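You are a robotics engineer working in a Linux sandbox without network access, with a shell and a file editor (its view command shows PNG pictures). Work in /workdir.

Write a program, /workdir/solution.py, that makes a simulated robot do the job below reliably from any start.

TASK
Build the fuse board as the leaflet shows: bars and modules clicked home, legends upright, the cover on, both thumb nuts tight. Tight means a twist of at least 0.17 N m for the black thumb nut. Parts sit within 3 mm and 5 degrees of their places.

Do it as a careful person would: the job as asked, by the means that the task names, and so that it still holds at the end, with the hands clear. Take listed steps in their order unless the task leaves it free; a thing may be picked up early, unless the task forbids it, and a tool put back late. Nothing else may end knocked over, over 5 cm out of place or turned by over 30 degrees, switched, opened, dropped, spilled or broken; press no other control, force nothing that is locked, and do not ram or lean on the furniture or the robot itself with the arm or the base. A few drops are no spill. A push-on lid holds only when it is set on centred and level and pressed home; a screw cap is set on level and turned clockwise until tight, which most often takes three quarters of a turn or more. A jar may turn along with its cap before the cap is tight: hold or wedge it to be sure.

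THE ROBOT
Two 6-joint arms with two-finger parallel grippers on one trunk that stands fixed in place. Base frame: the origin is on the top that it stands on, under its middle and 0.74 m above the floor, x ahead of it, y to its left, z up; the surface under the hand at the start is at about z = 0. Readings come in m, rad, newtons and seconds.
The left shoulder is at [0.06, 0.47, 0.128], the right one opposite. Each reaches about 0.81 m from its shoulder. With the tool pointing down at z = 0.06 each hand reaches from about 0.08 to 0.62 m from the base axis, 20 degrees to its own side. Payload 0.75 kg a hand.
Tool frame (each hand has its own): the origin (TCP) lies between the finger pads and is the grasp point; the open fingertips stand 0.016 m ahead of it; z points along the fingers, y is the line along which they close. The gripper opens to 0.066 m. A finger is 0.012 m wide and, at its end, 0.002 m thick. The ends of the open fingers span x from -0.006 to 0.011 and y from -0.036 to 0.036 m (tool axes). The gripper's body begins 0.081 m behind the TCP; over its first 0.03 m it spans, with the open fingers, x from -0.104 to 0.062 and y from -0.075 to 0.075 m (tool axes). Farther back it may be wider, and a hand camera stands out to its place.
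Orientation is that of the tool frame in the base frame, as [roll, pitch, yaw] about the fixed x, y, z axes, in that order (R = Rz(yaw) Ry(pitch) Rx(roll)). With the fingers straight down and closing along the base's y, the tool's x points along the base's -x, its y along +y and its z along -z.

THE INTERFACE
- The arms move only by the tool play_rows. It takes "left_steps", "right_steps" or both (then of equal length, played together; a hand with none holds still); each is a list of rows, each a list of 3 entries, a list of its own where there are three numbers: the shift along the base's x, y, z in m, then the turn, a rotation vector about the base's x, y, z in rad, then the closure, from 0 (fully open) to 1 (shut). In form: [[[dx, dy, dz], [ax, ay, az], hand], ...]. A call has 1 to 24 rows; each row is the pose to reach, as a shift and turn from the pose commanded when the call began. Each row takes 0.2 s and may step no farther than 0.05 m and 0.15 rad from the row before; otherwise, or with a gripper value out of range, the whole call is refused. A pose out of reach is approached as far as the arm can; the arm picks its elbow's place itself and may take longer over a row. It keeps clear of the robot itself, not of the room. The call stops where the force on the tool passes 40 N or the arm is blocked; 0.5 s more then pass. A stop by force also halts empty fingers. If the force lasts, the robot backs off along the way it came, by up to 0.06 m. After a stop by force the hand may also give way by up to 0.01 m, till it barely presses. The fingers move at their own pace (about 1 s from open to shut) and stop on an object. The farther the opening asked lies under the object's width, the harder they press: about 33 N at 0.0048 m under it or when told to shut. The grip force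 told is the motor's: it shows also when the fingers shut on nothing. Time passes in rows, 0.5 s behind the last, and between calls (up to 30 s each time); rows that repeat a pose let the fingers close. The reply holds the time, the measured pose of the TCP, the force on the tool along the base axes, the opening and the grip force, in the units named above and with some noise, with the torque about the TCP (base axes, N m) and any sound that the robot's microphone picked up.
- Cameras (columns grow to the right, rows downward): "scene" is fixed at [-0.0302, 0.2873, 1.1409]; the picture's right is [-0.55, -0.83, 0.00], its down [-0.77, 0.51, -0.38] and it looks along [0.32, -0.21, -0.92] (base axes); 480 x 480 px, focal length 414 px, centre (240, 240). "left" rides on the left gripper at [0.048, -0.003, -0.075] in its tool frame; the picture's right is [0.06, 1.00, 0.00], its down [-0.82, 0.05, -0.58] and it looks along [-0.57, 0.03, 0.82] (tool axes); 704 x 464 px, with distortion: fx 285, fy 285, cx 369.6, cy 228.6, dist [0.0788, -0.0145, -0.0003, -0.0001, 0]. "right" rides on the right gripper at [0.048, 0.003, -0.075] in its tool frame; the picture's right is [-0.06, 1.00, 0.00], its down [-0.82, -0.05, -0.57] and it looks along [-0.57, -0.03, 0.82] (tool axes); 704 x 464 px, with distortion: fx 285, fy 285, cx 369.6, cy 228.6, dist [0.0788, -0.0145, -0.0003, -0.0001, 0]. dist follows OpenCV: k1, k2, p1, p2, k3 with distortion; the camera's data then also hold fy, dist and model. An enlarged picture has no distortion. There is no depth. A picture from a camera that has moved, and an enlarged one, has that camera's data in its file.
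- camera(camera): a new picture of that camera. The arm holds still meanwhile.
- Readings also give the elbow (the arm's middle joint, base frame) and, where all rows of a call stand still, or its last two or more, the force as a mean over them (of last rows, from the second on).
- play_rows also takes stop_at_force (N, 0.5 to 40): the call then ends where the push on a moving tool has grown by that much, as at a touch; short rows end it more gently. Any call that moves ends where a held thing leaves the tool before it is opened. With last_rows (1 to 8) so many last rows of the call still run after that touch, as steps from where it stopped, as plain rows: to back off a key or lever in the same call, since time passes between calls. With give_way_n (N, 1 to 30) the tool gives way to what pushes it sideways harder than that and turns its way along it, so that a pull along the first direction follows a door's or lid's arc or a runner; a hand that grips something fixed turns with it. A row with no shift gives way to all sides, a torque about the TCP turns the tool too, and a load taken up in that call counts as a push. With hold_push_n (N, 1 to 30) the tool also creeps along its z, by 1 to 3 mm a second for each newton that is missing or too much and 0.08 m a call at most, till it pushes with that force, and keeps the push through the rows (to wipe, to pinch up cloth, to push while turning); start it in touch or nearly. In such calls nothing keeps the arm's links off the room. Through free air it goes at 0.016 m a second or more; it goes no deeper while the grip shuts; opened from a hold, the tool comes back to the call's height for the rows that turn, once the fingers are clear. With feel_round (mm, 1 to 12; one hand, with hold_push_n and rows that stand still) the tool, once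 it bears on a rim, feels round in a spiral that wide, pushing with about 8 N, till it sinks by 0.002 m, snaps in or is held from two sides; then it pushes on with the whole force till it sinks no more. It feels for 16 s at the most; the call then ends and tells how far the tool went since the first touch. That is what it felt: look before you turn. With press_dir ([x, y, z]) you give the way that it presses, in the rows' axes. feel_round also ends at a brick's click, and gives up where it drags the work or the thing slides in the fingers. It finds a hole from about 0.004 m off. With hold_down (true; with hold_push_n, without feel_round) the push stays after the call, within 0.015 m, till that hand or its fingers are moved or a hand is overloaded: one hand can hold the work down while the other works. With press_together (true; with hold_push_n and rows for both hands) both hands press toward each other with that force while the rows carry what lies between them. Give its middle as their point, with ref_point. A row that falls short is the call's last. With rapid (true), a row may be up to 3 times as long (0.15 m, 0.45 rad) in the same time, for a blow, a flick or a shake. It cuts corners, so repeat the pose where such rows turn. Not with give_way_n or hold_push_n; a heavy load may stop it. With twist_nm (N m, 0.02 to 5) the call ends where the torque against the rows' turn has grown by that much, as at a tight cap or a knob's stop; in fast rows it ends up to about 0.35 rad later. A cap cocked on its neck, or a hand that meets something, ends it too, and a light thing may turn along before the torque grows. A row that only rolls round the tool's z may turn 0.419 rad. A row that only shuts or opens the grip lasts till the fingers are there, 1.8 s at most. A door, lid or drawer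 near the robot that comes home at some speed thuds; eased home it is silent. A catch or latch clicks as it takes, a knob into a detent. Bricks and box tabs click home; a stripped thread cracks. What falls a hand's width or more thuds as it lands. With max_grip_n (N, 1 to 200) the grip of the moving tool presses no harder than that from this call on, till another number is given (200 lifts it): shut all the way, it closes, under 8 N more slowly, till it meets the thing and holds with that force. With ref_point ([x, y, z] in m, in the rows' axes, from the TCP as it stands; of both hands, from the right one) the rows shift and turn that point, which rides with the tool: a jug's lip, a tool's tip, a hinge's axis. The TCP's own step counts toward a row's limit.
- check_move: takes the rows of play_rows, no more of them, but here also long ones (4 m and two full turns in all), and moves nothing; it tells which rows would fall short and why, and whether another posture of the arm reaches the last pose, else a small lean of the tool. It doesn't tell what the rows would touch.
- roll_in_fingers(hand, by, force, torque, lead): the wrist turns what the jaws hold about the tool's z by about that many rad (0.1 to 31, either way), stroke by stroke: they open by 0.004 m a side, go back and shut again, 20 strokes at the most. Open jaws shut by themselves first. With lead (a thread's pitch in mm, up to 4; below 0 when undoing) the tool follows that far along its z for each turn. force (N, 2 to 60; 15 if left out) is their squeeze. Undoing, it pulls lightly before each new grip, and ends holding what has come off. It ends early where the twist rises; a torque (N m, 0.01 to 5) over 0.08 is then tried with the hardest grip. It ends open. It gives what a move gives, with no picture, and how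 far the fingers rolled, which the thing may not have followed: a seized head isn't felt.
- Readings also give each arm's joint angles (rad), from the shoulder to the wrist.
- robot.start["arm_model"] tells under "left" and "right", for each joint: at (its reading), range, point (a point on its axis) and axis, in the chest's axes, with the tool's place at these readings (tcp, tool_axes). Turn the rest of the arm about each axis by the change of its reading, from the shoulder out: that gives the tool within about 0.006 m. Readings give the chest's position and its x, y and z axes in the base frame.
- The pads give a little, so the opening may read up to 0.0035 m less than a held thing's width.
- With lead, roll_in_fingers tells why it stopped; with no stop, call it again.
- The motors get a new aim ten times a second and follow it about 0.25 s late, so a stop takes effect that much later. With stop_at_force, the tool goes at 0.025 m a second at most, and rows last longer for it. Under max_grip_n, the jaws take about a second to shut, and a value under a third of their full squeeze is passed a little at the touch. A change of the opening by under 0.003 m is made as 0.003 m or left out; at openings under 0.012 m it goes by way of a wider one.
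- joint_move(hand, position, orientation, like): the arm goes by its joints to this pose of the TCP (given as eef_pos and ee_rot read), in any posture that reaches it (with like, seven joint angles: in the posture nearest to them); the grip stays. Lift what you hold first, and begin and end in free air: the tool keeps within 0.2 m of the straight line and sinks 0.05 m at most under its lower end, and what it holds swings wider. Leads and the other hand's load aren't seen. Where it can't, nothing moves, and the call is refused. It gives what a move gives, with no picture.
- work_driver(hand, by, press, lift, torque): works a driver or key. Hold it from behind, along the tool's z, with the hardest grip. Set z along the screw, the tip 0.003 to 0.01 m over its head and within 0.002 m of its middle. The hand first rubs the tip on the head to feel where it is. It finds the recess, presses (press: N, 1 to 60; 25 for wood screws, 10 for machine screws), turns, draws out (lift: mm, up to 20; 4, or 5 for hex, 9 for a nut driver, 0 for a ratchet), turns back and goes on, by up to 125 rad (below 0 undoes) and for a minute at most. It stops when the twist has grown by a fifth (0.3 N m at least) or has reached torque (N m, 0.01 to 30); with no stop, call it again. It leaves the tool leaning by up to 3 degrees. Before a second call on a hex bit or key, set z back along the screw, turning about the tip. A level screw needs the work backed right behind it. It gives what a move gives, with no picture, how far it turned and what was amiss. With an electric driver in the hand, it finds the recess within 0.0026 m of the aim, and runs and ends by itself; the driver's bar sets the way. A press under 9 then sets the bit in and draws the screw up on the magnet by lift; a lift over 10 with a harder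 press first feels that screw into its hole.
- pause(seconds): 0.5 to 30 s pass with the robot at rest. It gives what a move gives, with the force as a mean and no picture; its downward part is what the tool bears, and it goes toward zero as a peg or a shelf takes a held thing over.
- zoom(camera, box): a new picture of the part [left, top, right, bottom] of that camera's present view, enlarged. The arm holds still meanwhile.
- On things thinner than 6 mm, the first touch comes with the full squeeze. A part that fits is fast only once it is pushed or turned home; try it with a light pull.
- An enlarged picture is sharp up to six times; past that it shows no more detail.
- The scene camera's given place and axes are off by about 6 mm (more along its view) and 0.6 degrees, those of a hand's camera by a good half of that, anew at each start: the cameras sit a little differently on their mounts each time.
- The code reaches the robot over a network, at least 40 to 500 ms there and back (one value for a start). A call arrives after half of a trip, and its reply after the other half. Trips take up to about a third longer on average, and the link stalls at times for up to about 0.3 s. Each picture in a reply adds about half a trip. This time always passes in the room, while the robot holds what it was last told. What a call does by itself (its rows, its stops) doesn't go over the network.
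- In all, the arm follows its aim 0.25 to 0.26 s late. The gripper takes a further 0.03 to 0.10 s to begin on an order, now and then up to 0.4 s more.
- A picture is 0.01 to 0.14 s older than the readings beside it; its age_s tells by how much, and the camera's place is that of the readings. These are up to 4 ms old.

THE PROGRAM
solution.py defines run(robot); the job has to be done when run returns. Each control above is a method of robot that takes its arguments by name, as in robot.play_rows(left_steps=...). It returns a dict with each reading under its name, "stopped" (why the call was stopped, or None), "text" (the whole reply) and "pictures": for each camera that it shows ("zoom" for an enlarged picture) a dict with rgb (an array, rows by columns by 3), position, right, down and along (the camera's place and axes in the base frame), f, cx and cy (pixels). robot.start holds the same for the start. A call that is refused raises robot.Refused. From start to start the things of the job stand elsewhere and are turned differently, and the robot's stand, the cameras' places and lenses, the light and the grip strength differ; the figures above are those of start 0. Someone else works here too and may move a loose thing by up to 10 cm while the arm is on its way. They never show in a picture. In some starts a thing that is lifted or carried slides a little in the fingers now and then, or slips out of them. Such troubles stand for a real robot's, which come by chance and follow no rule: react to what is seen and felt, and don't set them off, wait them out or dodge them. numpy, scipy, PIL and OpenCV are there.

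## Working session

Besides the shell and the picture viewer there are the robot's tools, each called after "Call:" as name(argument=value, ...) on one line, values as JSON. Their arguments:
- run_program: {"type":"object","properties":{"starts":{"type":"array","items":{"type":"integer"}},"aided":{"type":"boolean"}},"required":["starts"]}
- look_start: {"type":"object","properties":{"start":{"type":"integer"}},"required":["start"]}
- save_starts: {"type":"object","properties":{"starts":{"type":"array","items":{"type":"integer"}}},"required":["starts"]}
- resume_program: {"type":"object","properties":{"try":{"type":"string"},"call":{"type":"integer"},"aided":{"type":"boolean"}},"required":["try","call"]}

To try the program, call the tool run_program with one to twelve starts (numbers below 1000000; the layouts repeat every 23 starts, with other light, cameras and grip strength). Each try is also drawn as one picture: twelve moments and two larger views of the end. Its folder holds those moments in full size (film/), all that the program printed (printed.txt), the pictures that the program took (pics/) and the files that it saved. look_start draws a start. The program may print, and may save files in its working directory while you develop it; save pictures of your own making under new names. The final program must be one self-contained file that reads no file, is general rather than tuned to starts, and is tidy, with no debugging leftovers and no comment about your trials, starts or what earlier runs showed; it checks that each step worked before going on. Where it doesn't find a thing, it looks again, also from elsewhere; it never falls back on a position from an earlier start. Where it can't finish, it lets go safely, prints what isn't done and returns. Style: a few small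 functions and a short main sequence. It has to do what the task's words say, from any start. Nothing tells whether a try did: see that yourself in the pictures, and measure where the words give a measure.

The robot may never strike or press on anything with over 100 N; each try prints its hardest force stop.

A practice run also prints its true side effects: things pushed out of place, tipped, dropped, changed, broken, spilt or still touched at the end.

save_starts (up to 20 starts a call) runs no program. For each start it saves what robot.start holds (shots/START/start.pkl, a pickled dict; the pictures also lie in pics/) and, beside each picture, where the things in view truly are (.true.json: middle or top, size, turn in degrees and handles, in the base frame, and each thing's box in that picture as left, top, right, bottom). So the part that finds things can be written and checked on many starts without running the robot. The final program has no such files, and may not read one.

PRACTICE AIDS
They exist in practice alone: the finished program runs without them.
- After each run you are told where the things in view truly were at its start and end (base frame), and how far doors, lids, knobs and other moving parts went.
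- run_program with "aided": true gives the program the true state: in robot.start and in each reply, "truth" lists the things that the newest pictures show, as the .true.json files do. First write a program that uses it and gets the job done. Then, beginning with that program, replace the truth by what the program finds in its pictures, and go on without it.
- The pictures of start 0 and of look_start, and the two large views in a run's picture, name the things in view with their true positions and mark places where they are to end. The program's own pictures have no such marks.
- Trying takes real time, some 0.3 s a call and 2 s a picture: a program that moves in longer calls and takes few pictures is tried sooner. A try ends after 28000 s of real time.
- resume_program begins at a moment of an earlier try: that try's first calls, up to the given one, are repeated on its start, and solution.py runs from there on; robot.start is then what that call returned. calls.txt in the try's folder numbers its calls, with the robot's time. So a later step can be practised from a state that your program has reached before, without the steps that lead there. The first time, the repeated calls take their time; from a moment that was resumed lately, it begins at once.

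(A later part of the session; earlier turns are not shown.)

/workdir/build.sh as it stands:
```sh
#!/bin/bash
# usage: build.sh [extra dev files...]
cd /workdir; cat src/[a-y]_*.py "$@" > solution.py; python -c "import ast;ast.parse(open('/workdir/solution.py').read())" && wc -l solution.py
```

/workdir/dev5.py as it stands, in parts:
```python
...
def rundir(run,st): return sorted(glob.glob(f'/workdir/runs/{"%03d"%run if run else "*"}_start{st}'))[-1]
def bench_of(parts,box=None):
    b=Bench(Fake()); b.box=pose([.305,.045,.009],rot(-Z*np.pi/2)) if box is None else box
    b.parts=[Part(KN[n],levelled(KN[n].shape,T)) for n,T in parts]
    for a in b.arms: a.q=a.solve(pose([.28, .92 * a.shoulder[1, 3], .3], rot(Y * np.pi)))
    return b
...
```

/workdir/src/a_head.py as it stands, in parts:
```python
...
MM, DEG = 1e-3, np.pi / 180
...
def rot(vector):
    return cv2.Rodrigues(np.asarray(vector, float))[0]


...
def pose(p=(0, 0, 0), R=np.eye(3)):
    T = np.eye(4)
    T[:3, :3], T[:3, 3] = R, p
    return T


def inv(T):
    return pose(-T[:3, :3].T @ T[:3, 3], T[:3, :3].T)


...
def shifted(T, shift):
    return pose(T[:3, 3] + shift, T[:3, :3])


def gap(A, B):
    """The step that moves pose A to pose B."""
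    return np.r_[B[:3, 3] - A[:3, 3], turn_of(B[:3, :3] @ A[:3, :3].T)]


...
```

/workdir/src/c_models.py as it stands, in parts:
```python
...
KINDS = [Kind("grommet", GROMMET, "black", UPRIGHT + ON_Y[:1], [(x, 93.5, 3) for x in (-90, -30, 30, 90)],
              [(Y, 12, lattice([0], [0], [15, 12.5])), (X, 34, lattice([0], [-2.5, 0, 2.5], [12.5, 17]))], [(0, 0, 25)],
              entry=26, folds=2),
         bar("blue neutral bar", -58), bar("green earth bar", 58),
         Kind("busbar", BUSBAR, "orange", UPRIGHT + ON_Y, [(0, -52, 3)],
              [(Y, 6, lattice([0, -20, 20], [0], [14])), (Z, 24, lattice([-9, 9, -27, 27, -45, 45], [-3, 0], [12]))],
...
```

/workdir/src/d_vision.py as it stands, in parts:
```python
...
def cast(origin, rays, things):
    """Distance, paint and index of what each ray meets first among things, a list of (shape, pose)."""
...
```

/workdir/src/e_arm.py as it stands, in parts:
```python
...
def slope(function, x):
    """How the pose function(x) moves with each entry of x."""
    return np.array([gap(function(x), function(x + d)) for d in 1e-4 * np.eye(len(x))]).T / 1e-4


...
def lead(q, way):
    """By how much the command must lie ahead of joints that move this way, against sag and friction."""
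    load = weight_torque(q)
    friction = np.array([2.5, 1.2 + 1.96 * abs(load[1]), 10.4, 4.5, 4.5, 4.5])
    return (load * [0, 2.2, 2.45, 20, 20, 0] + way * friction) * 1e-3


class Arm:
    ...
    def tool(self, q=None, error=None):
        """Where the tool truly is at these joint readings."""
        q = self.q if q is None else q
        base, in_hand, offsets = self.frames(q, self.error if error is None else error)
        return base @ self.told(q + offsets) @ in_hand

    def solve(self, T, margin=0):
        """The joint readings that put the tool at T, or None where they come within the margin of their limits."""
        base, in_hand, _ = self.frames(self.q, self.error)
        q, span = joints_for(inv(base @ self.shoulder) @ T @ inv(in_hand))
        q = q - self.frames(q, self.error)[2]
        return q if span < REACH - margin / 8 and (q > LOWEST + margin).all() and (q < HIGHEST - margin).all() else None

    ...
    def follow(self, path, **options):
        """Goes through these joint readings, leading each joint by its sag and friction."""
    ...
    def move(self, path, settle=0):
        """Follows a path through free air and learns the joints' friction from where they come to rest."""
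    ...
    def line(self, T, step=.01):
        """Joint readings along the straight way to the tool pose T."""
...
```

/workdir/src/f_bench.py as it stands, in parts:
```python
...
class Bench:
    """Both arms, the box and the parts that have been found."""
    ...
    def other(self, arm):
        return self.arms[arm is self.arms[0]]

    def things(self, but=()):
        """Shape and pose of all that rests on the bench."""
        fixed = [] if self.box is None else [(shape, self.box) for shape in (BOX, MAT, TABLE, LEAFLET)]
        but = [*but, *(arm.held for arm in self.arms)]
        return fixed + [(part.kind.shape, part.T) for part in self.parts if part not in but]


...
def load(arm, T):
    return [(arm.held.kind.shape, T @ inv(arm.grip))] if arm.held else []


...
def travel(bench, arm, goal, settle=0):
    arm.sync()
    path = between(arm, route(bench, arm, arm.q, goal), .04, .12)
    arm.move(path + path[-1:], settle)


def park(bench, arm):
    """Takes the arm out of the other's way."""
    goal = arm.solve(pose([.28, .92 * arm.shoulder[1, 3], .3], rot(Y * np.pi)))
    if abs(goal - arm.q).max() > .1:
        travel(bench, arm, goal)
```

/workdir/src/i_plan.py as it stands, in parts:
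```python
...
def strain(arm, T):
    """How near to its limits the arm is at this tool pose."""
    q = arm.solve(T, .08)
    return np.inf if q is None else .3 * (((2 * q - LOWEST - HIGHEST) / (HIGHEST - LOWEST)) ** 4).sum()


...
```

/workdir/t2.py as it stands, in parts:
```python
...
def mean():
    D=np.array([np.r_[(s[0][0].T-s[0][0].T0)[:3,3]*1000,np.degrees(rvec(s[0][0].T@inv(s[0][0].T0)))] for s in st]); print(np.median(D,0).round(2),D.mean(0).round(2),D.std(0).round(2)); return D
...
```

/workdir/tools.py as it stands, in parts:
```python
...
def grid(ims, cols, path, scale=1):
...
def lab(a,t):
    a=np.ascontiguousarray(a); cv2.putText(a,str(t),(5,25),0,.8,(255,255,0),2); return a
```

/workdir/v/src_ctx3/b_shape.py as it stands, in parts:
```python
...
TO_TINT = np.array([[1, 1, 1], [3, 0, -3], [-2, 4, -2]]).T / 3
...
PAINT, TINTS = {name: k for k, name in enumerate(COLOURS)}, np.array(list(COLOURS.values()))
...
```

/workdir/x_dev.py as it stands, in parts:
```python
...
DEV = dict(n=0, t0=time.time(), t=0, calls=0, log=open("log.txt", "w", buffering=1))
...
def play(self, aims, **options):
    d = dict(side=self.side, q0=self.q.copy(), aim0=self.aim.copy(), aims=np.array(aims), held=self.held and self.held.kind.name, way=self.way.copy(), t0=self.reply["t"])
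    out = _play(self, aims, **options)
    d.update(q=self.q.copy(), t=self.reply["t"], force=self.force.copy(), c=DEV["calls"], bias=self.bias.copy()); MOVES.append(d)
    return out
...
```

Call:
run_program(starts=[11,12,14,15,16,18,19,21,22])

```text
start 11: the program ran to its end; ended at 82 s after 47 calls; force stops 0; side effects: none; picture: runs/015_start11/film.png
truly, at the start (base frame, m): slide-in grommet middle [0.513, 0.414, 0.021], turned -108.0 degrees; slide-in grommet middle [0.533, 0.313, 0.006], turned -102.0 degrees; slide-in grommet middle [0.441, 0.511, 0.006], turned -175.0 degrees; slide-in grommet middle [0.412, 0.243, 0.021], turned 82.0 degrees; orange busbar middle [0.494, -0.349, 0.021], turned 119.0 degrees; fuse board cover middle [0.297, 0.425, 0.033], turned 100.0 degrees; blue neutral bar middle [0.457, 0.067, 0.016], turned 9.0 degrees; green earth bar middle [0.474, -0.049, 0.016], turned 96.0 degrees; red main switch middle [0.187, -0.167, 0.027], turned 162.0 degrees; white trip switch middle [0.37, -0.155, 0.047], turned -90.0 degrees; black breaker middle [0.37, -0.318, 0.047], turned -90.0 degrees; purple breaker middle [0.245, -0.22, 0.047], turned -90.0 degrees; purple breaker middle [0.37, -0.367, 0.047], turned -90.0 degrees; yellow breaker middle [0.245, -0.318, 0.047], turned -90.0 degrees; blue breaker middle [0.37, -0.269, 0.047], turned -90.0 degrees; blue breaker middle [0.245, -0.367, 0.047], turned -90.0 degrees
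truly, at the end (base frame, m): slide-in grommet middle [0.513, 0.414, 0.021], turned -108.0 degrees; slide-in grommet middle [0.533, 0.313, 0.006], turned -102.0 degrees; slide-in grommet middle [0.441, 0.511, 0.006], turned -175.0 degrees; slide-in grommet middle [0.412, 0.243, 0.021], turned 82.0 degrees; orange busbar middle [0.494, -0.349, 0.021], turned 119.0 degrees; fuse board cover middle [0.297, 0.425, 0.033], turned 100.0 degrees; blue neutral bar middle [0.457, 0.067, 0.016], turned 9.0 degrees; green earth bar middle [0.474, -0.049, 0.016], turned 96.0 degrees; red main switch middle [0.187, -0.167, 0.027], turned 162.0 degrees; white trip switch middle [0.37, -0.155, 0.047], turned -90.0 degrees; black breaker middle [0.37, -0.318, 0.047], turned -90.0 degrees; purple breaker middle [0.245, -0.22, 0.047], turned -90.0 degrees; purple breaker middle [0.37, -0.367, 0.047], turned -90.0 degrees; yellow breaker middle [0.245, -0.318, 0.047], turned -90.0 degrees; blue breaker middle [0.37, -0.269, 0.047], turned -90.0 degrees; blue breaker middle [0.245, -0.367, 0.047], turned -90.0 degrees
221

start 12: the program ran to its end; ended at 100 s after 47 calls; force stops 0; side effects: none; picture: runs/015_start12/film.png
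truly, at the start (base frame, m): slide-in grommet middle [0.484, 0.505, 0.006], turned -170.0 degrees; slide-in grommet middle [0.475, 0.424, 0.021], turned 123.0 degrees; slide-in grommet middle [0.523, 0.289, 0.019], turned -148.0 degrees; slide-in grommet middle [0.489, 0.233, 0.021], turned -66.0 degrees; orange busbar middle [0.442, -0.231, 0.021], turned -89.0 degrees; fuse board cover middle [0.305, 0.345, 0.033], turned -90.0 degrees; blue neutral bar middle [0.44, -0.011, 0.016], turned -72.0 degrees; green earth bar middle [0.471, 0.057, 0.016], turned -7.0 degrees; red main switch middle [0.153, -0.155, 0.023], turned 180.0 degrees; white trip switch middle [0.293, -0.147, 0.027], turned 54.0 degrees; black breaker middle [0.37, -0.318, 0.047], turned -90.0 degrees; purple breaker middle [0.245, -0.22, 0.047], turned -90.0 degrees; purple breaker middle [0.37, -0.367, 0.047], turned -90.0 degrees; yellow breaker middle [0.245, -0.318, 0.047], turned -90.0 degrees; blue breaker middle [0.37, -0.269, 0.047], turned -90.0 degrees; blue breaker middle [0.245, -0.367, 0.047], turned -90.0 degrees
truly, at the end (base frame, m): slide-in grommet middle [0.484, 0.505, 0.006], turned -170.0 degrees; slide-in grommet middle [0.475, 0.424, 0.021], turned 123.0 degrees; slide-in grommet middle [0.523, 0.289, 0.019], turned -148.0 degrees; slide-in grommet middle [0.489, 0.233, 0.021], turned -66.0 degrees; orange busbar middle [0.442, -0.231, 0.021], turned -89.0 degrees; fuse board cover middle [0.305, 0.345, 0.033], turned -90.0 degrees; blue neutral bar middle [0.44, -0.011, 0.016], turned -72.0 degrees; green earth bar middle [0.471, 0.057, 0.016], turned -7.0 degrees; red main switch middle [0.153, -0.155, 0.023], turned 180.0 degrees; white trip switch middle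 [0.293, -0.147, 0.027], turned 54.0 degrees; black breaker middle [0.37, -0.318, 0.047], turned -90.0 degrees; purple breaker middle [0.245, -0.22, 0.047], turned -90.0 degrees; purple breaker middle [0.37, -0.367, 0.047], turned -90.0 degrees; yellow breaker middle [0.245, -0.318, 0.047], turned -90.0 degrees; blue breaker middle [0.37, -0.269, 0.047], turned -90.0 degrees; blue breaker middle [0.245, -0.367, 0.047], turned -90.0 degrees
241

start 14: the program ran to its end; ended at 90 s after 47 calls; force stops 0; side effects: none; picture: runs/015_start14/film.png
truly, at the start (base frame, m): slide-in grommet middle [0.51, 0.446, 0.021], turned -164.0 degrees; slide-in grommet middle [0.447, 0.298, 0.021], turned 100.0 degrees; slide-in grommet middle [0.427, 0.413, 0.021], turned -99.0 degrees; slide-in grommet middle [0.475, 0.247, 0.021], turned -90.0 degrees; orange busbar middle [0.515, -0.289, 0.021], turned 119.0 degrees; fuse board cover middle [0.281, 0.411, 0.033], turned -84.0 degrees; blue neutral bar middle [0.462, 0.159, 0.016], turned -91.0 degrees; green earth bar middle [0.436, 0.047, 0.016], turned 117.0 degrees; red main switch middle [0.156, -0.058, 0.024], turned 180.0 degrees; white trip switch middle [0.37, -0.155, 0.047], turned -90.0 degrees; black breaker middle [0.37, -0.318, 0.047], turned -90.0 degrees; purple breaker middle [0.245, -0.22, 0.047], turned -90.0 degrees; purple breaker middle [0.37, -0.367, 0.047], turned -90.0 degrees; yellow breaker middle [0.245, -0.318, 0.047], turned -90.0 degrees; blue breaker middle [0.37, -0.269, 0.047], turned -90.0 degrees; blue breaker middle [0.245, -0.367, 0.047], turned -90.0 degrees
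truly, at the end (base frame, m): slide-in grommet middle [0.51, 0.446, 0.021], turned -164.0 degrees; slide-in grommet middle [0.447, 0.298, 0.021], turned 100.0 degrees; slide-in grommet middle [0.427, 0.413, 0.021], turned -99.0 degrees; slide-in grommet middle [0.475, 0.247, 0.021], turned -90.0 degrees; orange busbar middle [0.515, -0.289, 0.021], turned 119.0 degrees; fuse board cover middle [0.281, 0.411, 0.033], turned -84.0 degrees; blue neutral bar middle [0.462, 0.159, 0.016], turned -91.0 degrees; green earth bar middle [0.436, 0.047, 0.016], turned 117.0 degrees; red main switch middle [0.156, -0.058, 0.024], turned 180.0 degrees; white trip switch middle [0.37, -0.155, 0.047], turned -90.0 degrees; black breaker middle [0.37, -0.318, 0.047], turned -90.0 degrees; purple breaker middle [0.245, -0.22, 0.047], turned -90.0 degrees; purple breaker middle [0.37, -0.367, 0.047], turned -90.0 degrees; yellow breaker middle [0.245, -0.318, 0.047], turned -90.0 degrees; blue breaker middle [0.37, -0.269, 0.047], turned -90.0 degrees; blue breaker middle [0.245, -0.367, 0.047], turned -90.0 degrees
239

start 15: the program ran to its end; ended at 80 s after 47 calls; force stops 0; side effects: none; picture: runs/015_start15/film.png
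truly, at the start (base frame, m): slide-in grommet middle [0.445, 0.449, 0.021], turned 25.0 degrees; slide-in grommet middle [0.486, 0.288, 0.021], turned 160.0 degrees; slide-in grommet middle [0.437, 0.313, 0.021], turned 41.0 degrees; slide-in grommet middle [0.461, 0.233, 0.021], turned -68.0 degrees; orange busbar middle [0.499, -0.372, 0.021], turned -78.0 degrees; fuse board cover middle [0.305, 0.345, 0.033], turned -90.0 degrees; blue neutral bar middle [0.447, 0.064, 0.016], turned 97.0 degrees; green earth bar middle [0.48, -0.021, 0.021], turned -90.0 degrees; red main switch middle [0.157, -0.03, 0.024], turned -180.0 degrees; white trip switch middle [0.405, -0.146, 0.027], turned -108.0 degrees; black breaker middle [0.37, -0.318, 0.047], turned -90.0 degrees; purple breaker middle [0.245, -0.22, 0.047], turned -90.0 degrees; purple breaker middle [0.37, -0.367, 0.047], turned -90.0 degrees; yellow breaker middle [0.245, -0.318, 0.047], turned -90.0 degrees; blue breaker middle [0.37, -0.269, 0.047], turned -90.0 degrees; blue breaker middle [0.245, -0.367, 0.047], turned -90.0 degrees
truly, at the end (base frame, m): slide-in grommet middle [0.445, 0.449, 0.021], turned 25.0 degrees; slide-in grommet middle [0.486, 0.288, 0.021], turned 160.0 degrees; slide-in grommet middle [0.437, 0.313, 0.021], turned 41.0 degrees; slide-in grommet middle [0.461, 0.233, 0.021], turned -68.0 degrees; orange busbar middle [0.499, -0.372, 0.021], turned -78.0 degrees; fuse board cover middle [0.305, 0.345, 0.033], turned -90.0 degrees; blue neutral bar middle [0.447, 0.064, 0.016], turned 97.0 degrees; green earth bar middle [0.48, -0.021, 0.021], turned -90.0 degrees; red main switch middle [0.157, -0.03, 0.024], turned -180.0 degrees; white trip switch middle [0.405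, -0.146, 0.027], turned -108.0 degrees; black breaker middle [0.37, -0.318, 0.047], turned -90.0 degrees; purple breaker middle [0.245, -0.22, 0.047], turned -90.0 degrees; purple breaker middle [0.37, -0.367, 0.047], turned -90.0 degrees; yellow breaker middle [0.245, -0.318, 0.047], turned -90.0 degrees; blue breaker middle [0.37, -0.269, 0.047], turned -90.0 degrees; blue breaker middle [0.245, -0.367, 0.047], turned -90.0 degrees
212

start 16: the program ran to its end; ended at 83 s after 47 calls; force stops 0; side effects: none; picture: runs/015_start16/film.png
truly, at the start (base frame, m): slide-in grommet middle [0.459, 0.432, 0.021], turned 35.0 degrees; slide-in grommet middle [0.466, 0.363, 0.021], turned -60.0 degrees; slide-in grommet middle [0.493, 0.315, 0.021], turned -44.0 degrees; slide-in grommet middle [0.453, 0.249, 0.021], turned 159.0 degrees; orange busbar middle [0.491, -0.352, 0.021], turned 94.0 degrees; fuse board cover middle [0.303, 0.461, 0.033], turned 104.0 degrees; blue neutral bar middle [0.449, 0.046, 0.016], turned 35.0 degrees; green earth bar middle [0.441, -0.03, 0.016], turned -50.0 degrees; red main switch middle [0.159, -0.143, 0.023], turned 179.0 degrees; white trip switch middle [0.37, -0.155, 0.047], turned -90.0 degrees; black breaker middle [0.37, -0.318, 0.047], turned -90.0 degrees; purple breaker middle [0.245, -0.22, 0.047], turned -90.0 degrees; purple breaker middle [0.37, -0.367, 0.047], turned -90.0 degrees; yellow breaker middle [0.245, -0.318, 0.047], turned -90.0 degrees; blue breaker middle [0.37, -0.269, 0.047], turned -90.0 degrees; blue breaker middle [0.245, -0.367, 0.047], turned -90.0 degrees
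truly, at the end (base frame, m): slide-in grommet middle [0.459, 0.432, 0.021], turned 35.0 degrees; slide-in grommet middle [0.466, 0.363, 0.021], turned -60.0 degrees; slide-in grommet middle [0.493, 0.315, 0.021], turned -44.0 degrees; slide-in grommet middle [0.453, 0.249, 0.021], turned 159.0 degrees; orange busbar middle [0.491, -0.352, 0.021], turned 94.0 degrees; fuse board cover middle [0.303, 0.461, 0.033], turned 104.0 degrees; blue neutral bar middle [0.449, 0.046, 0.016], turned 35.0 degrees; green earth bar middle [0.441, -0.03, 0.016], turned -50.0 degrees; red main switch middle [0.159, -0.143, 0.023], turned 179.0 degrees; white trip switch middle [0.37, -0.155, 0.047], turned -90.0 degrees; black breaker middle [0.37, -0.318, 0.047], turned -90.0 degrees; purple breaker middle [0.245, -0.22, 0.047], turned -90.0 degrees; purple breaker middle [0.37, -0.367, 0.047], turned -90.0 degrees; yellow breaker middle [0.245, -0.318, 0.047], turned -90.0 degrees; blue breaker middle [0.37, -0.269, 0.047], turned -90.0 degrees; blue breaker middle [0.245, -0.367, 0.047], turned -90.0 degrees
232

start 18: the program ran to its end; ended at 78 s after 47 calls; force stops 0; side effects: none; picture: runs/015_start18/film.png
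truly, at the start (base frame, m): slide-in grommet middle [0.427, 0.499, 0.019], turned 79.0 degrees; slide-in grommet middle [0.477, 0.36, 0.021], turned -6.0 degrees; slide-in grommet middle [0.434, 0.439, 0.021], turned -21.0 degrees; slide-in grommet middle [0.475, 0.247, 0.021], turned -90.0 degrees; orange busbar middle [0.519, -0.229, 0.021], turned -177.0 degrees; fuse board cover middle [0.305, 0.345, 0.033], turned -90.0 degrees; blue neutral bar middle [0.46, 0.137, 0.016], turned 159.0 degrees; green earth bar middle [0.464, 0.006, 0.016], turned -128.0 degrees; red main switch middle [0.202, -0.166, 0.027], turned -174.0 degrees; white trip switch middle [0.377, -0.15, 0.027], turned 136.0 degrees; black breaker middle [0.37, -0.318, 0.047], turned -90.0 degrees; purple breaker middle [0.245, -0.22, 0.047], turned -90.0 degrees; purple breaker middle [0.37, -0.367, 0.047], turned -90.0 degrees; yellow breaker middle [0.245, -0.318, 0.047], turned -90.0 degrees; blue breaker middle [0.37, -0.269, 0.047], turned -90.0 degrees; blue breaker middle [0.245, -0.367, 0.047], turned -90.0 degrees
truly, at the end (base frame, m): slide-in grommet middle [0.427, 0.499, 0.019], turned 79.0 degrees; slide-in grommet middle [0.477, 0.36, 0.021], turned -6.0 degrees; slide-in grommet middle [0.434, 0.439, 0.021], turned -21.0 degrees; slide-in grommet middle [0.475, 0.247, 0.021], turned -90.0 degrees; orange busbar middle [0.519, -0.229, 0.021], turned -177.0 degrees; fuse board cover middle [0.305, 0.345, 0.033], turned -90.0 degrees; blue neutral bar middle [0.46, 0.137, 0.016], turned 159.0 degrees; green earth bar middle [0.464, 0.006, 0.016], turned -128.0 degrees; red main switch middle [0.202, -0.166, 0.027], turned -174.0 degrees; white trip switch middle [0.377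, -0.15, 0.027], turned 136.0 degrees; black breaker middle [0.37, -0.318, 0.047], turned -90.0 degrees; purple breaker middle [0.245, -0.22, 0.047], turned -90.0 degrees; purple breaker middle [0.37, -0.367, 0.047], turned -90.0 degrees; yellow breaker middle [0.245, -0.318, 0.047], turned -90.0 degrees; blue breaker middle [0.37, -0.269, 0.047], turned -90.0 degrees; blue breaker middle [0.245, -0.367, 0.047], turned -90.0 degrees
235

start 19: the program ran to its end; ended at 89 s after 51 calls; force stops 0; side effects: none; picture: runs/015_start19/film.png
truly, at the start (base frame, m): slide-in grommet middle [0.536, 0.316, 0.006], turned -76.0 degrees; slide-in grommet middle [0.431, 0.362, 0.021], turned 153.0 degrees; slide-in grommet middle [0.432, 0.305, 0.021], turned -32.0 degrees; slide-in grommet middle [0.462, 0.223, 0.021], turned -7.0 degrees; orange busbar middle [0.517, -0.256, 0.021], turned -147.0 degrees; fuse board cover middle [0.305, 0.345, 0.033], turned -90.0 degrees; blue neutral bar middle [0.46, 0.12, 0.016], turned -16.0 degrees; green earth bar middle [0.444, -0.039, 0.016], turned 93.0 degrees; red main switch middle [0.146, -0.051, 0.018], turned 0.0 degrees; white trip switch middle [0.369, -0.141, 0.027], turned 2.0 degrees; black breaker middle [0.37, -0.318, 0.047], turned -90.0 degrees; purple breaker middle [0.245, -0.22, 0.047], turned -90.0 degrees; purple breaker middle [0.37, -0.367, 0.047], turned -90.0 degrees; yellow breaker middle [0.245, -0.318, 0.047], turned -90.0 degrees; blue breaker middle [0.37, -0.269, 0.047], turned -90.0 degrees; blue breaker middle [0.245, -0.367, 0.047], turned -90.0 degrees
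truly, at the end (base frame, m): slide-in grommet middle [0.536, 0.316, 0.006], turned -76.0 degrees; slide-in grommet middle [0.431, 0.362, 0.021], turned 153.0 degrees; slide-in grommet middle [0.432, 0.305, 0.021], turned -32.0 degrees; slide-in grommet middle [0.462, 0.223, 0.021], turned -7.0 degrees; orange busbar middle [0.517, -0.256, 0.021], turned -147.0 degrees; fuse board cover middle [0.305, 0.345, 0.033], turned -90.0 degrees; blue neutral bar middle [0.46, 0.12, 0.016], turned -16.0 degrees; green earth bar middle [0.444, -0.039, 0.016], turned 93.0 degrees; red main switch middle [0.146, -0.051, 0.018], turned 0.0 degrees; white trip switch middle [0.369, -0.141, 0.027], turned 2.0 degrees; black breaker middle [0.37, -0.318, 0.047], turned -90.0 degrees; purple breaker middle [0.245, -0.22, 0.047], turned -90.0 degrees; purple breaker middle [0.37, -0.367, 0.047], turned -90.0 degrees; yellow breaker middle [0.245, -0.318, 0.047], turned -90.0 degrees; blue breaker middle [0.37, -0.269, 0.047], turned -90.0 degrees; blue breaker middle [0.245, -0.367, 0.047], turned -90.0 degrees
254

start 21: the program ran to its end; ended at 80 s after 47 calls; force stops 0; side effects: none; picture: runs/015_start21/film.png
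truly, at the start (base frame, m): slide-in grommet middle [0.535, 0.304, 0.006], turned -122.0 degrees; slide-in grommet middle [0.458, 0.515, 0.012], turned 2.0 degrees; slide-in grommet middle [0.438, 0.436, 0.021], turned 118.0 degrees; slide-in grommet middle [0.431, 0.246, 0.021], turned -150.0 degrees; orange busbar middle [0.485, -0.317, 0.021], turned -93.0 degrees; fuse board cover middle [0.305, 0.345, 0.033], turned -90.0 degrees; blue neutral bar middle [0.458, 0.123, 0.016], turned -47.0 degrees; green earth bar middle [0.48, -0.021, 0.021], turned -90.0 degrees; red main switch middle [0.153, -0.15, 0.023], turned 180.0 degrees; white trip switch middle [0.37, -0.155, 0.047], turned -90.0 degrees; black breaker middle [0.37, -0.318, 0.047], turned -90.0 degrees; purple breaker middle [0.245, -0.22, 0.047], turned -90.0 degrees; purple breaker middle [0.37, -0.367, 0.047], turned -90.0 degrees; yellow breaker middle [0.245, -0.318, 0.047], turned -90.0 degrees; blue breaker middle [0.37, -0.269, 0.047], turned -90.0 degrees; blue breaker middle [0.245, -0.367, 0.047], turned -90.0 degrees
truly, at the end (base frame, m): slide-in grommet middle [0.535, 0.304, 0.006], turned -122.0 degrees; slide-in grommet middle [0.458, 0.515, 0.012], turned 2.0 degrees; slide-in grommet middle [0.438, 0.436, 0.021], turned 118.0 degrees; slide-in grommet middle [0.431, 0.246, 0.021], turned -150.0 degrees; orange busbar middle [0.485, -0.317, 0.021], turned -93.0 degrees; fuse board cover middle [0.305, 0.345, 0.033], turned -90.0 degrees; blue neutral bar middle [0.458, 0.123, 0.016], turned -47.0 degrees; green earth bar middle [0.48, -0.021, 0.021], turned -90.0 degrees; red main switch middle [0.153, -0.15, 0.023], turned 180.0 degrees; white trip switch middle [0.37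, -0.155, 0.047], turned -90.0 degrees; black breaker middle [0.37, -0.318, 0.047], turned -90.0 degrees; purple breaker middle [0.245, -0.22, 0.047], turned -90.0 degrees; purple breaker middle [0.37, -0.367, 0.047], turned -90.0 degrees; yellow breaker middle [0.245, -0.318, 0.047], turned -90.0 degrees; blue breaker middle [0.37, -0.269, 0.047], turned -90.0 degrees; blue breaker middle [0.245, -0.367, 0.047], turned -90.0 degrees
222

start 22: the program ran to its end; ended at 76 s after 47 calls; force stops 0; side effects: none; picture: runs/015_start22/film.png
truly, at the start (base frame, m): slide-in grommet middle [0.433, 0.357, 0.021], turned 50.0 degrees; slide-in grommet middle [0.536, 0.441, 0.006], turned 130.0 degrees; slide-in grommet middle [0.497, 0.301, 0.021], turned -50.0 degrees; slide-in grommet middle [0.439, 0.255, 0.021], turned 165.0 degrees; orange busbar middle [0.504, -0.322, 0.021], turned -138.0 degrees; fuse board cover middle [0.305, 0.345, 0.033], turned -90.0 degrees; blue neutral bar middle [0.465, 0.146, 0.016], turned -9.0 degrees; green earth bar middle [0.48, -0.021, 0.021], turned -90.0 degrees; red main switch middle [0.245, -0.155, 0.047], turned -90.0 degrees; white trip switch middle [0.438, -0.121, 0.027], turned 114.0 degrees; black breaker middle [0.37, -0.318, 0.047], turned -90.0 degrees; purple breaker middle [0.245, -0.22, 0.047], turned -90.0 degrees; purple breaker middle [0.37, -0.367, 0.047], turned -90.0 degrees; yellow breaker middle [0.245, -0.318, 0.047], turned -90.0 degrees; blue breaker middle [0.37, -0.269, 0.047], turned -90.0 degrees; blue breaker middle [0.245, -0.367, 0.047], turned -90.0 degrees
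truly, at the end (base frame, m): slide-in grommet middle [0.433, 0.357, 0.021], turned 50.0 degrees; slide-in grommet middle [0.536, 0.441, 0.006], turned 130.0 degrees; slide-in grommet middle [0.497, 0.301, 0.021], turned -50.0 degrees; slide-in grommet middle [0.439, 0.255, 0.021], turned 165.0 degrees; orange busbar middle [0.504, -0.322, 0.021], turned -138.0 degrees; fuse board cover middle [0.305, 0.345, 0.033], turned -90.0 degrees; blue neutral bar middle [0.465, 0.146, 0.016], turned -9.0 degrees; green earth bar middle [0.48, -0.021, 0.021], turned -90.0 degrees; red main switch middle [0.245, -0.155, 0.047], turned -90.0 degrees; white trip switch middle [0.438, -0.121, 0.027], turned 114.0 degrees; black breaker middle [0.37, -0.318, 0.047], turned -90.0 degrees; purple breaker middle [0.245, -0.22, 0.047], turned -90.0 degrees; purple breaker middle [0.37, -0.367, 0.047], turned -90.0 degrees; yellow breaker middle [0.245, -0.318, 0.047], turned -90.0 degrees; blue breaker middle [0.37, -0.269, 0.047], turned -90.0 degrees; blue breaker middle [0.245, -0.367, 0.047], turned -90.0 degrees
222
```

```bash
cd /workdir; sed -n '9,16p;41,48p' /tmp/top.log; for s in 11 12 14 15 16 18 19 21 22; do echo -n "$s: "; grep -c "=>" runs/015_start$s/log.txt; done
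```

```text
20:16:37
%Cpu(s): 41.9 us,  7.0 sy,  0.0 ni, 32.6 id,  0.0 wa,  0.0 hi,  0.0 si, 18.6 st 
 4354 agent     20   0  710268 331644  53084 R  90.9   8.1   0:03.46 python3.13
  439 root      20   0   48172  32068   5648 S   4.8   0.8   0:36.02 python3.13
 4277 agent     20   0  569736 192196  54184 S   4.8   4.7   0:07.64 python3.13
 4294 agent     20   0   19252  15532   8752 S   4.8   0.4   0:00.13 python3.13
 4339 agent     20   0   19252  15528   8748 S   4.8   0.4   0:00.11 python3.13
    1 root      10 -10   76952  22372   9984 S   0.0   0.5   0:33.42 process_a+
20:18:38
%Cpu(s): 95.1 us,  4.9 sy,  0.0 ni,  0.0 id,  0.0 wa,  0.0 hi,  0.0 si,  0.0 st 
 4291 agent     20   0  765232 385600  54060 R  23.6   9.5   0:29.60 python3.13
 4301 agent     20   0  738624 360972  54088 R  23.6   8.8   0:25.81 python3.13
 4322 agent     20   0  736408 359120  54400 R  23.6   8.8   0:22.55 python3.13
 4342 agent     20   0  736168 358676  54256 R  23.6   8.8   0:22.23 python3.13
 4354 agent     20   0  720160 342916  54460 R  23.6   8.4   0:19.49 python3.13
 4277 agent     20   0  832296 432244  54184 R  18.9  10.6   0:24.09 python3.13
11: 24
12: 24
14: 23
15: 23
16: 24
18: 24
19: 26
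21: 23
22: 24
```

```bash
cd /workdir && cat t33.py; free -m; cat >> dev5.py <<'E'
def layout(st):
    fs=sorted(glob.glob(f'/workdir/runs/*_start{st}/state.pkl'))
    if fs and int(fs[-1].split('/')[-2][:3])>=12:
        d=pickle.load(open(fs[-1],'rb')); b=bench_of(d['parts'],d['box'])
        for a,(e,m,q) in zip(b.arms,d['arms']): a.error,a.mount=e,m
        return b
    return bench_of(pickle.load(open(f'/workdir/v/found{st}.pkl','rb')))
def topview(things,s=500,xr=(.08,.6),yr=(-.48,.6)):
    xy=np.mgrid[xr[1]:xr[0]:-1/s,yr[1]:yr[0]:-1/s].transpose(1,2,0); eye=np.array([.35,0,60])
    rays=np.c_[xy.reshape(-1,2),np.zeros(xy[...,0].size)]-eye; rays/=np.linalg.norm(rays,axis=1,keepdims=True)
    far,paint,_=cast(eye,rays,things); rgb=np.exp(TINTS@np.linalg.inv(TO_TINT))[paint]*215
    h=(eye[2]+far*rays[:,2]).clip(0,1).reshape(xy.shape[:2]); e=np.hypot(*np.gradient(h))>.0008
    a=rgb.reshape(*xy.shape[:2],3).clip(0,255); a[e]*=.6
    return a.astype(np.uint8)
E
cat > t38.py <<'E'
from dev5 import *
out=[]
for st in range(23):
    try: b=layout(st)
    except Exception as e: print(st,e); continue
    miss=[k.name for k in KINDS for _ in range(len(k.seats)-sum(p.kind is k for p in b.parts))]
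    if miss: print(st,miss)
    out.append(lab(topview(b.things(),450),st))
grid(out,4,'v/a.png')
E
OMP_NUM_THREADS=1 python t38.py
```

```text
from dev5 import *
def desc(p,part): return '%s lean %.0f ins %.0f w%.0f o%.0f pt %s'%(p.arm.side[0],lean(part.T@p.grasp.G)/DEG,lean(p.grasp.G)/DEG,p.grasp.width/MM,p.opening/MM,(apply(p.grasp.G,PAD)/MM).round())
for st in sys.argv[1:]:
    if os.path.exists(st): D=pickle.load(open(st,'rb')); b=bench_of(D['parts'],D['box'])
    else: b=bench_of(pickle.load(open(f'v/found{st}.pkl','rb')))
    print('start',st)
    for kind in KINDS:
        for seat in kind.seats:
            seat=b.box@seat; t=time.time()
            if not any(p.kind is kind and not p.seated for p in b.parts): continue
            part=locate(b,kind,seat); w=directly(b,part,part.T,seat)
            if w: s='direct '+desc(w[0],part)
            else:
                w=by_the_mat(b,part,seat)
                if w: s='MAT '+desc(w[0],part)+' to %s'%(w[1][:3,3]/MM).round()
                else:
                    w=by_hands(b,part,seat)
                    s='HANDS '+desc(w[0],part)+' | '+desc(w[1],part)+' at %s'%(w[2][:3,3]/MM).round() if w else 'NONE!!!!'
            if len(sys.argv)==2 or not s.startswith('direct') or ' lean 0 ins 0' not in s: print('  %-17s %s up %s %.1fs'%(kind.name,(part.T[:3,3]/MM).round(),part.T[2,:3].round(1),time.time()-t),s)
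            part.T,part.seated=seat,True
               total        used        free      shared  buff/cache   available
Mem:            3984         375        3263          13         571        3609
Swap:              0           0           0
6 ['green earth bar']
10 ['blue neutral bar']
13 ['grommet']
14 ['grey blank']
15 ['green earth bar']
21 ['green earth bar']
```

View /workdir/v/a.png

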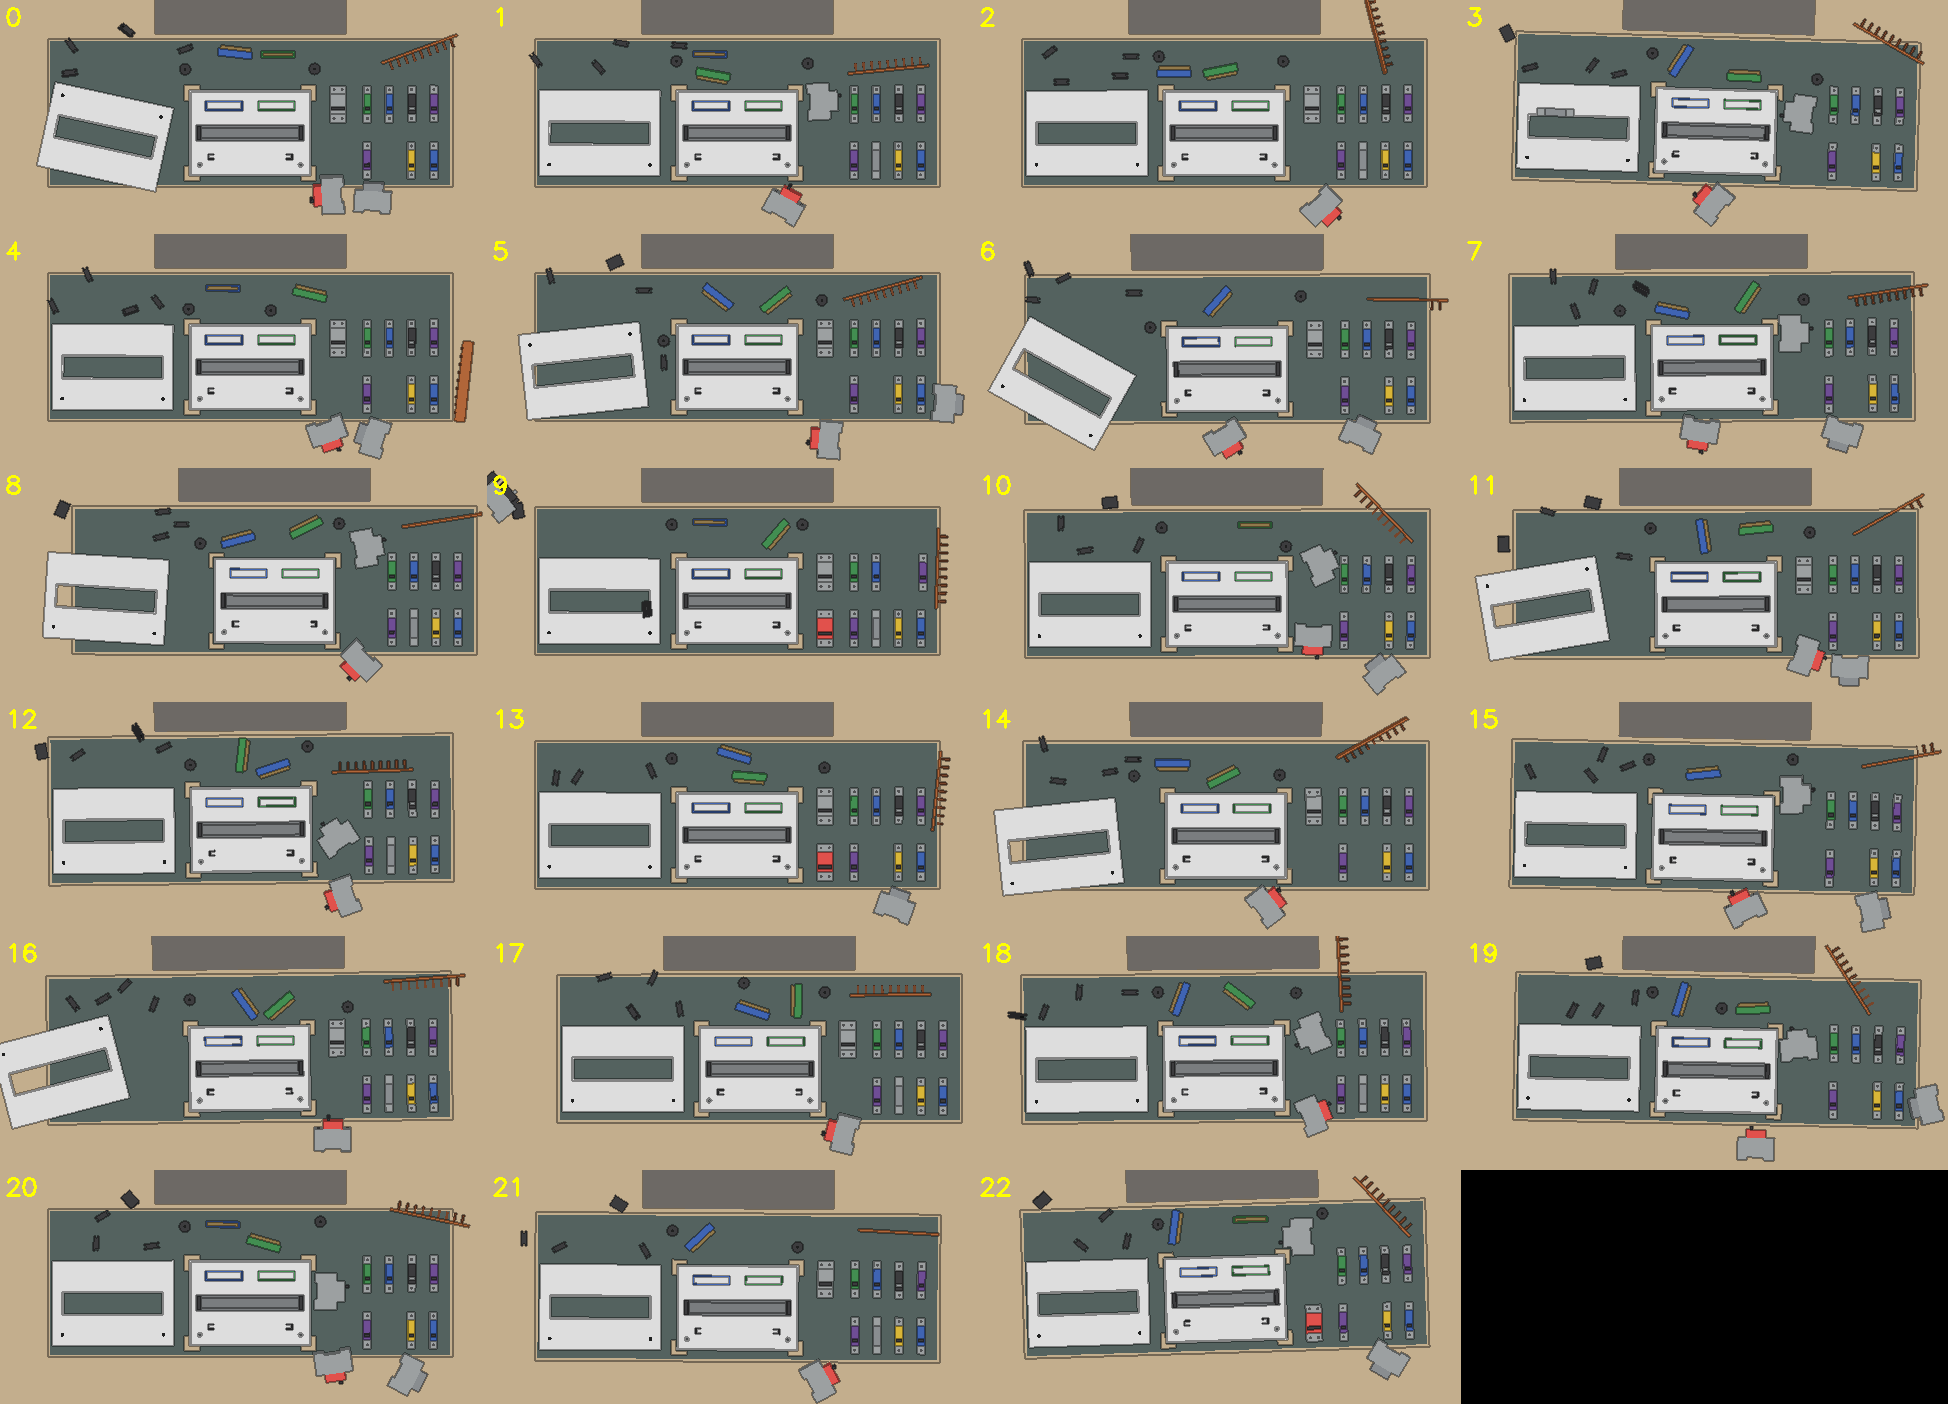

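```bash
cd /workdir && cat > t39.py <<'E'
from dev5 import *
from collections import defaultdict
D=defaultdict(list)
for st in (3,6,7,8,10,11,12,14,15,16,17,18,19,21,22):
    d=pickle.load(open(sorted(glob.glob(f'/workdir/runs/*_start{st}/state.pkl'))[-1],'rb'))
    for n,T in d['parts']:
        if T[2,2]>.99: D[n].append(T[2,3]/MM)
for n,z in D.items(): print(n,len(z),np.median(z).round(1),np.std(z).round(1))
for st in (7,8,10):
    for f in sorted(glob.glob(rundir(13,st)+'/s*.pkl')):
        d=pickle.load(open(f,'rb'))
        if d['tag']=='part': n,T=d['things'][0]; print(n[:6],(T[2,3]/MM).round(1),end=', ')
    print()
E
OMP_NUM_THREADS=1 python t39.py; python - <<'E'
import json,glob
seen={}
for f in glob.glob('/workdir/shots/*/pics/*.true.json'):
    d=json.load(open(f))
    for t in (d if isinstance(d,list) else d.get('things',d)):
        k=t['name']
        if k not in seen or abs(t.get('turn',0)+90)<.5: seen[k]=t
for k,t in seen.items(): print({a:b for a,b in t.items() if a!='box'})
E
```

```text
cover 15 7.9 0.3
busbar 14 8.1 3.3
purple breaker 30 7.1 1.7
blue breaker 30 6.5 1.6
yellow breaker 15 6.8 1.8
green breaker 15 6.2 1.8
black breaker 15 6.5 1.8
grommet 48 8.2 2.4
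thumb nut 30 8.0 1.6
grey blank 7 5.9 12.7
white trip switch 6 7.4 0.7
green earth bar 2 8.2 0.3
red main switch 1 8.7 0.0
gromme 8.4, gromme 8.8, gromme 8.2, gromme 8.5, gromme 12.8, busbar 12.2, busbar 11.6, busbar 12.9, black  7.2, black  6.6, black  17.7, purple 6.3, purple 6.7, purple 17.7, purple 7.9, purple 8.2, purple 17.4, yellow 6.2, yellow 6.8, yellow 17.7, {'name': 'slide-in grommet', 'centre': [0.434, 0.456, 0.021], 'size': [0.034, 0.012, 0.025], 'yaw': -74.0, 'tilt': 0, 'foot_top_z': [0.009, 0.034]}
{'name': 'orange busbar', 'centre': [0.517, -0.344, 0.021], 'size': [0.18, 0.025, 0.024], 'yaw': -118.0, 'tilt': 0, 'foot_top_z': [0.009, 0.033]}
{'name': 'fuse board cover', 'centre': [0.305, 0.345, 0.033], 'size': [0.27, 0.19, 0.047], 'yaw': -90.0, 'tilt': 0, 'foot_top_z': [0.009, 0.056]}
{'name': 'blue neutral bar', 'centre': [0.461, 0.123, 0.016], 'size': [0.076, 0.014, 0.024], 'yaw': 149.0, 'tilt': 90, 'foot_top_z': [0.009, 0.023]}
{'name': 'green earth bar', 'centre': [0.43, -0.02, 0.016], 'size': [0.076, 0.014, 0.024], 'yaw': 89.0, 'tilt': 90, 'foot_top_z': [0.009, 0.023]}
{'name': 'red main switch', 'centre': [0.151, 0.049, 0.023], 'size': [0.036, 0.082, 0.076], 'yaw': 180.0, 'tilt': 86, 'foot_top_z': [0.0, 0.047]}
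{'name': 'white trip switch', 'centre': [0.349, -0.141, 0.027], 'size': [0.036, 0.082, 0.076], 'yaw': 113.0, 'tilt': 90, 'foot_top_z': [0.009, 0.045]}
{'name': 'black breaker', 'centre': [0.37, -0.318, 0.047], 'size': [0.018, 0.082, 0.076], 'yaw': -90.0, 'tilt': 0, 'foot_top_z': [0.009, 0.085]}
{'name': 'purple breaker', 'centre': [0.245, -0.22, 0.047], 'size': [0.018, 0.082, 0.076], 'yaw': -90.0, 'tilt': 0, 'foot_top_z': [0.009, 0.085]}
{'name': 'yellow breaker', 'centre': [0.245, -0.318, 0.047], 'size': [0.018, 0.082, 0.076], 'yaw': -90.0, 'tilt': 0, 'foot_top_z': [0.009, 0.085]}
{'name': 'blue breaker', 'centre': [0.37, -0.269, 0.047], 'size': [0.018, 0.082, 0.076], 'yaw': -90.0, 'tilt': 0, 'foot_top_z': [0.009, 0.085]}
{'name': 'green breaker', 'centre': [0.37, -0.22, 0.047], 'size': [0.018, 0.082, 0.076], 'yaw': -90.0, 'tilt': 0, 'foot_top_z': [0.009, 0.085]}Traceback (most recent call last):
  File "/workdir/t39.py", line 12, in <module>
    if d['tag']=='part': n,T=d['things'][0]; print(n[:6],(T[2,3]/MM).round(1),end=', ')
       ~^^^^^^^
KeyError: 'tag'
```

```bash
cd /workdir && cat > x_fric.py <<'E'
def run(robot):
    bench = DEV['bench'] = Bench(robot)
    rng = np.random.default_rng(1); out = []
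    tip = pose(.06 * Z)
    for arm in bench.arms[::-1]:
        park(bench, bench.other(arm))
        for y in ((-.02,) if arm.side == "right" else (.11,)):
            T0 = min((pose([.305, y, .15], rot(Z * a * DEG) @ rot(Y * np.pi)) for a in (90, -90)), key=lambda T: strain(arm, T))
            travel(bench, arm, arm.solve(T0))
            for k in range(42):
                S, D = k % 2, k % 3
                T = shifted(T0, rng.normal(0, .004, 3)); end = shifted(T, -.005 * Z)
                arm.move(arm.line(shifted(T, .02 * Z)))
                qg = arm.solve(T)
                if D == 2:
                    qe = arm.solve(end); J = slope(lambda q: arm.tool(q) @ tip, qe); qg = qe + np.eye(6)[1] * .005 / J[2, 1]; T = arm.tool(qg)
                arm.move(arm.line(T)); errs = []
                for n in range(16):
                    e = gap(arm.tool() @ tip, T @ tip); errs.append(e)
                    if abs(e[:2]).max() < .6 * MM and abs(e[2]) < 2 * MM and abs(e[3:]).max() < .6 * DEG: break
                    if S == 0: arm.play([arm.aim + .8 * (qg - arm.q)])
                    else:
                        W = 1 / (np.array([.5, .5, 2, .6, .6, .3]) * U); J = slope(lambda q: arm.tool(q) @ tip, arm.q) * W[:, None]
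                        dq = np.linalg.solve(J.T @ J + np.diag(1 / np.array([.008, .004, .008, .008, .008, .008]) ** 2), J.T @ (e * W))
                        arm.play([arm.aim + dq])
                if D == 0: arm.bias[:] = 0; arm.follow(arm.line(end, .002))
                elif D == 1:
                    dq = arm.solve(shifted(arm.tool(), -.005 * Z)) - arm.q
                    arm.play([arm.aim + dq * t for t in (.33, .66, 1)])
                else:
                    aim = arm.aim.copy(); aim[1] = qe[1] + lead(qe, 1)[1] - .004
                    arm.play([arm.aim + (aim - arm.aim) * t for t in (.33, .66, 1)])
                out.append((arm.side, S, D, np.array(errs), gap(end @ tip, arm.tool() @ tip)))
    pickle.dump(out, open("fric.pkl", "wb"))
E
./build.sh x_dev.py x_fric.py; cat > t40.py <<'E'
from dev5 import *
O=sum((pickle.load(open(f,'rb')) for f in glob.glob('runs/%03d_*/fric.pkl'%int(sys.argv[1]))),[])
for side in ('left','right'):
    print(side,'first',np.sqrt((np.array([o[3][0] for o in O if o[0]==side])**2).mean(0))/U)
    for S in (0,1):
        n=np.array([len(o[3]) for o in O if o[0]==side and o[1]==S]); print(' S',S,n.mean(),(n==16).mean(),np.sort(n))
    for D in (0,1,2):
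        E=np.array([o[4] for o in O if o[0]==side and o[2]==D and len(o[3])<16])/U; print(' D',D,len(E),E.mean(0),E.std(0))
E
```

```text
1637 solution.py
```

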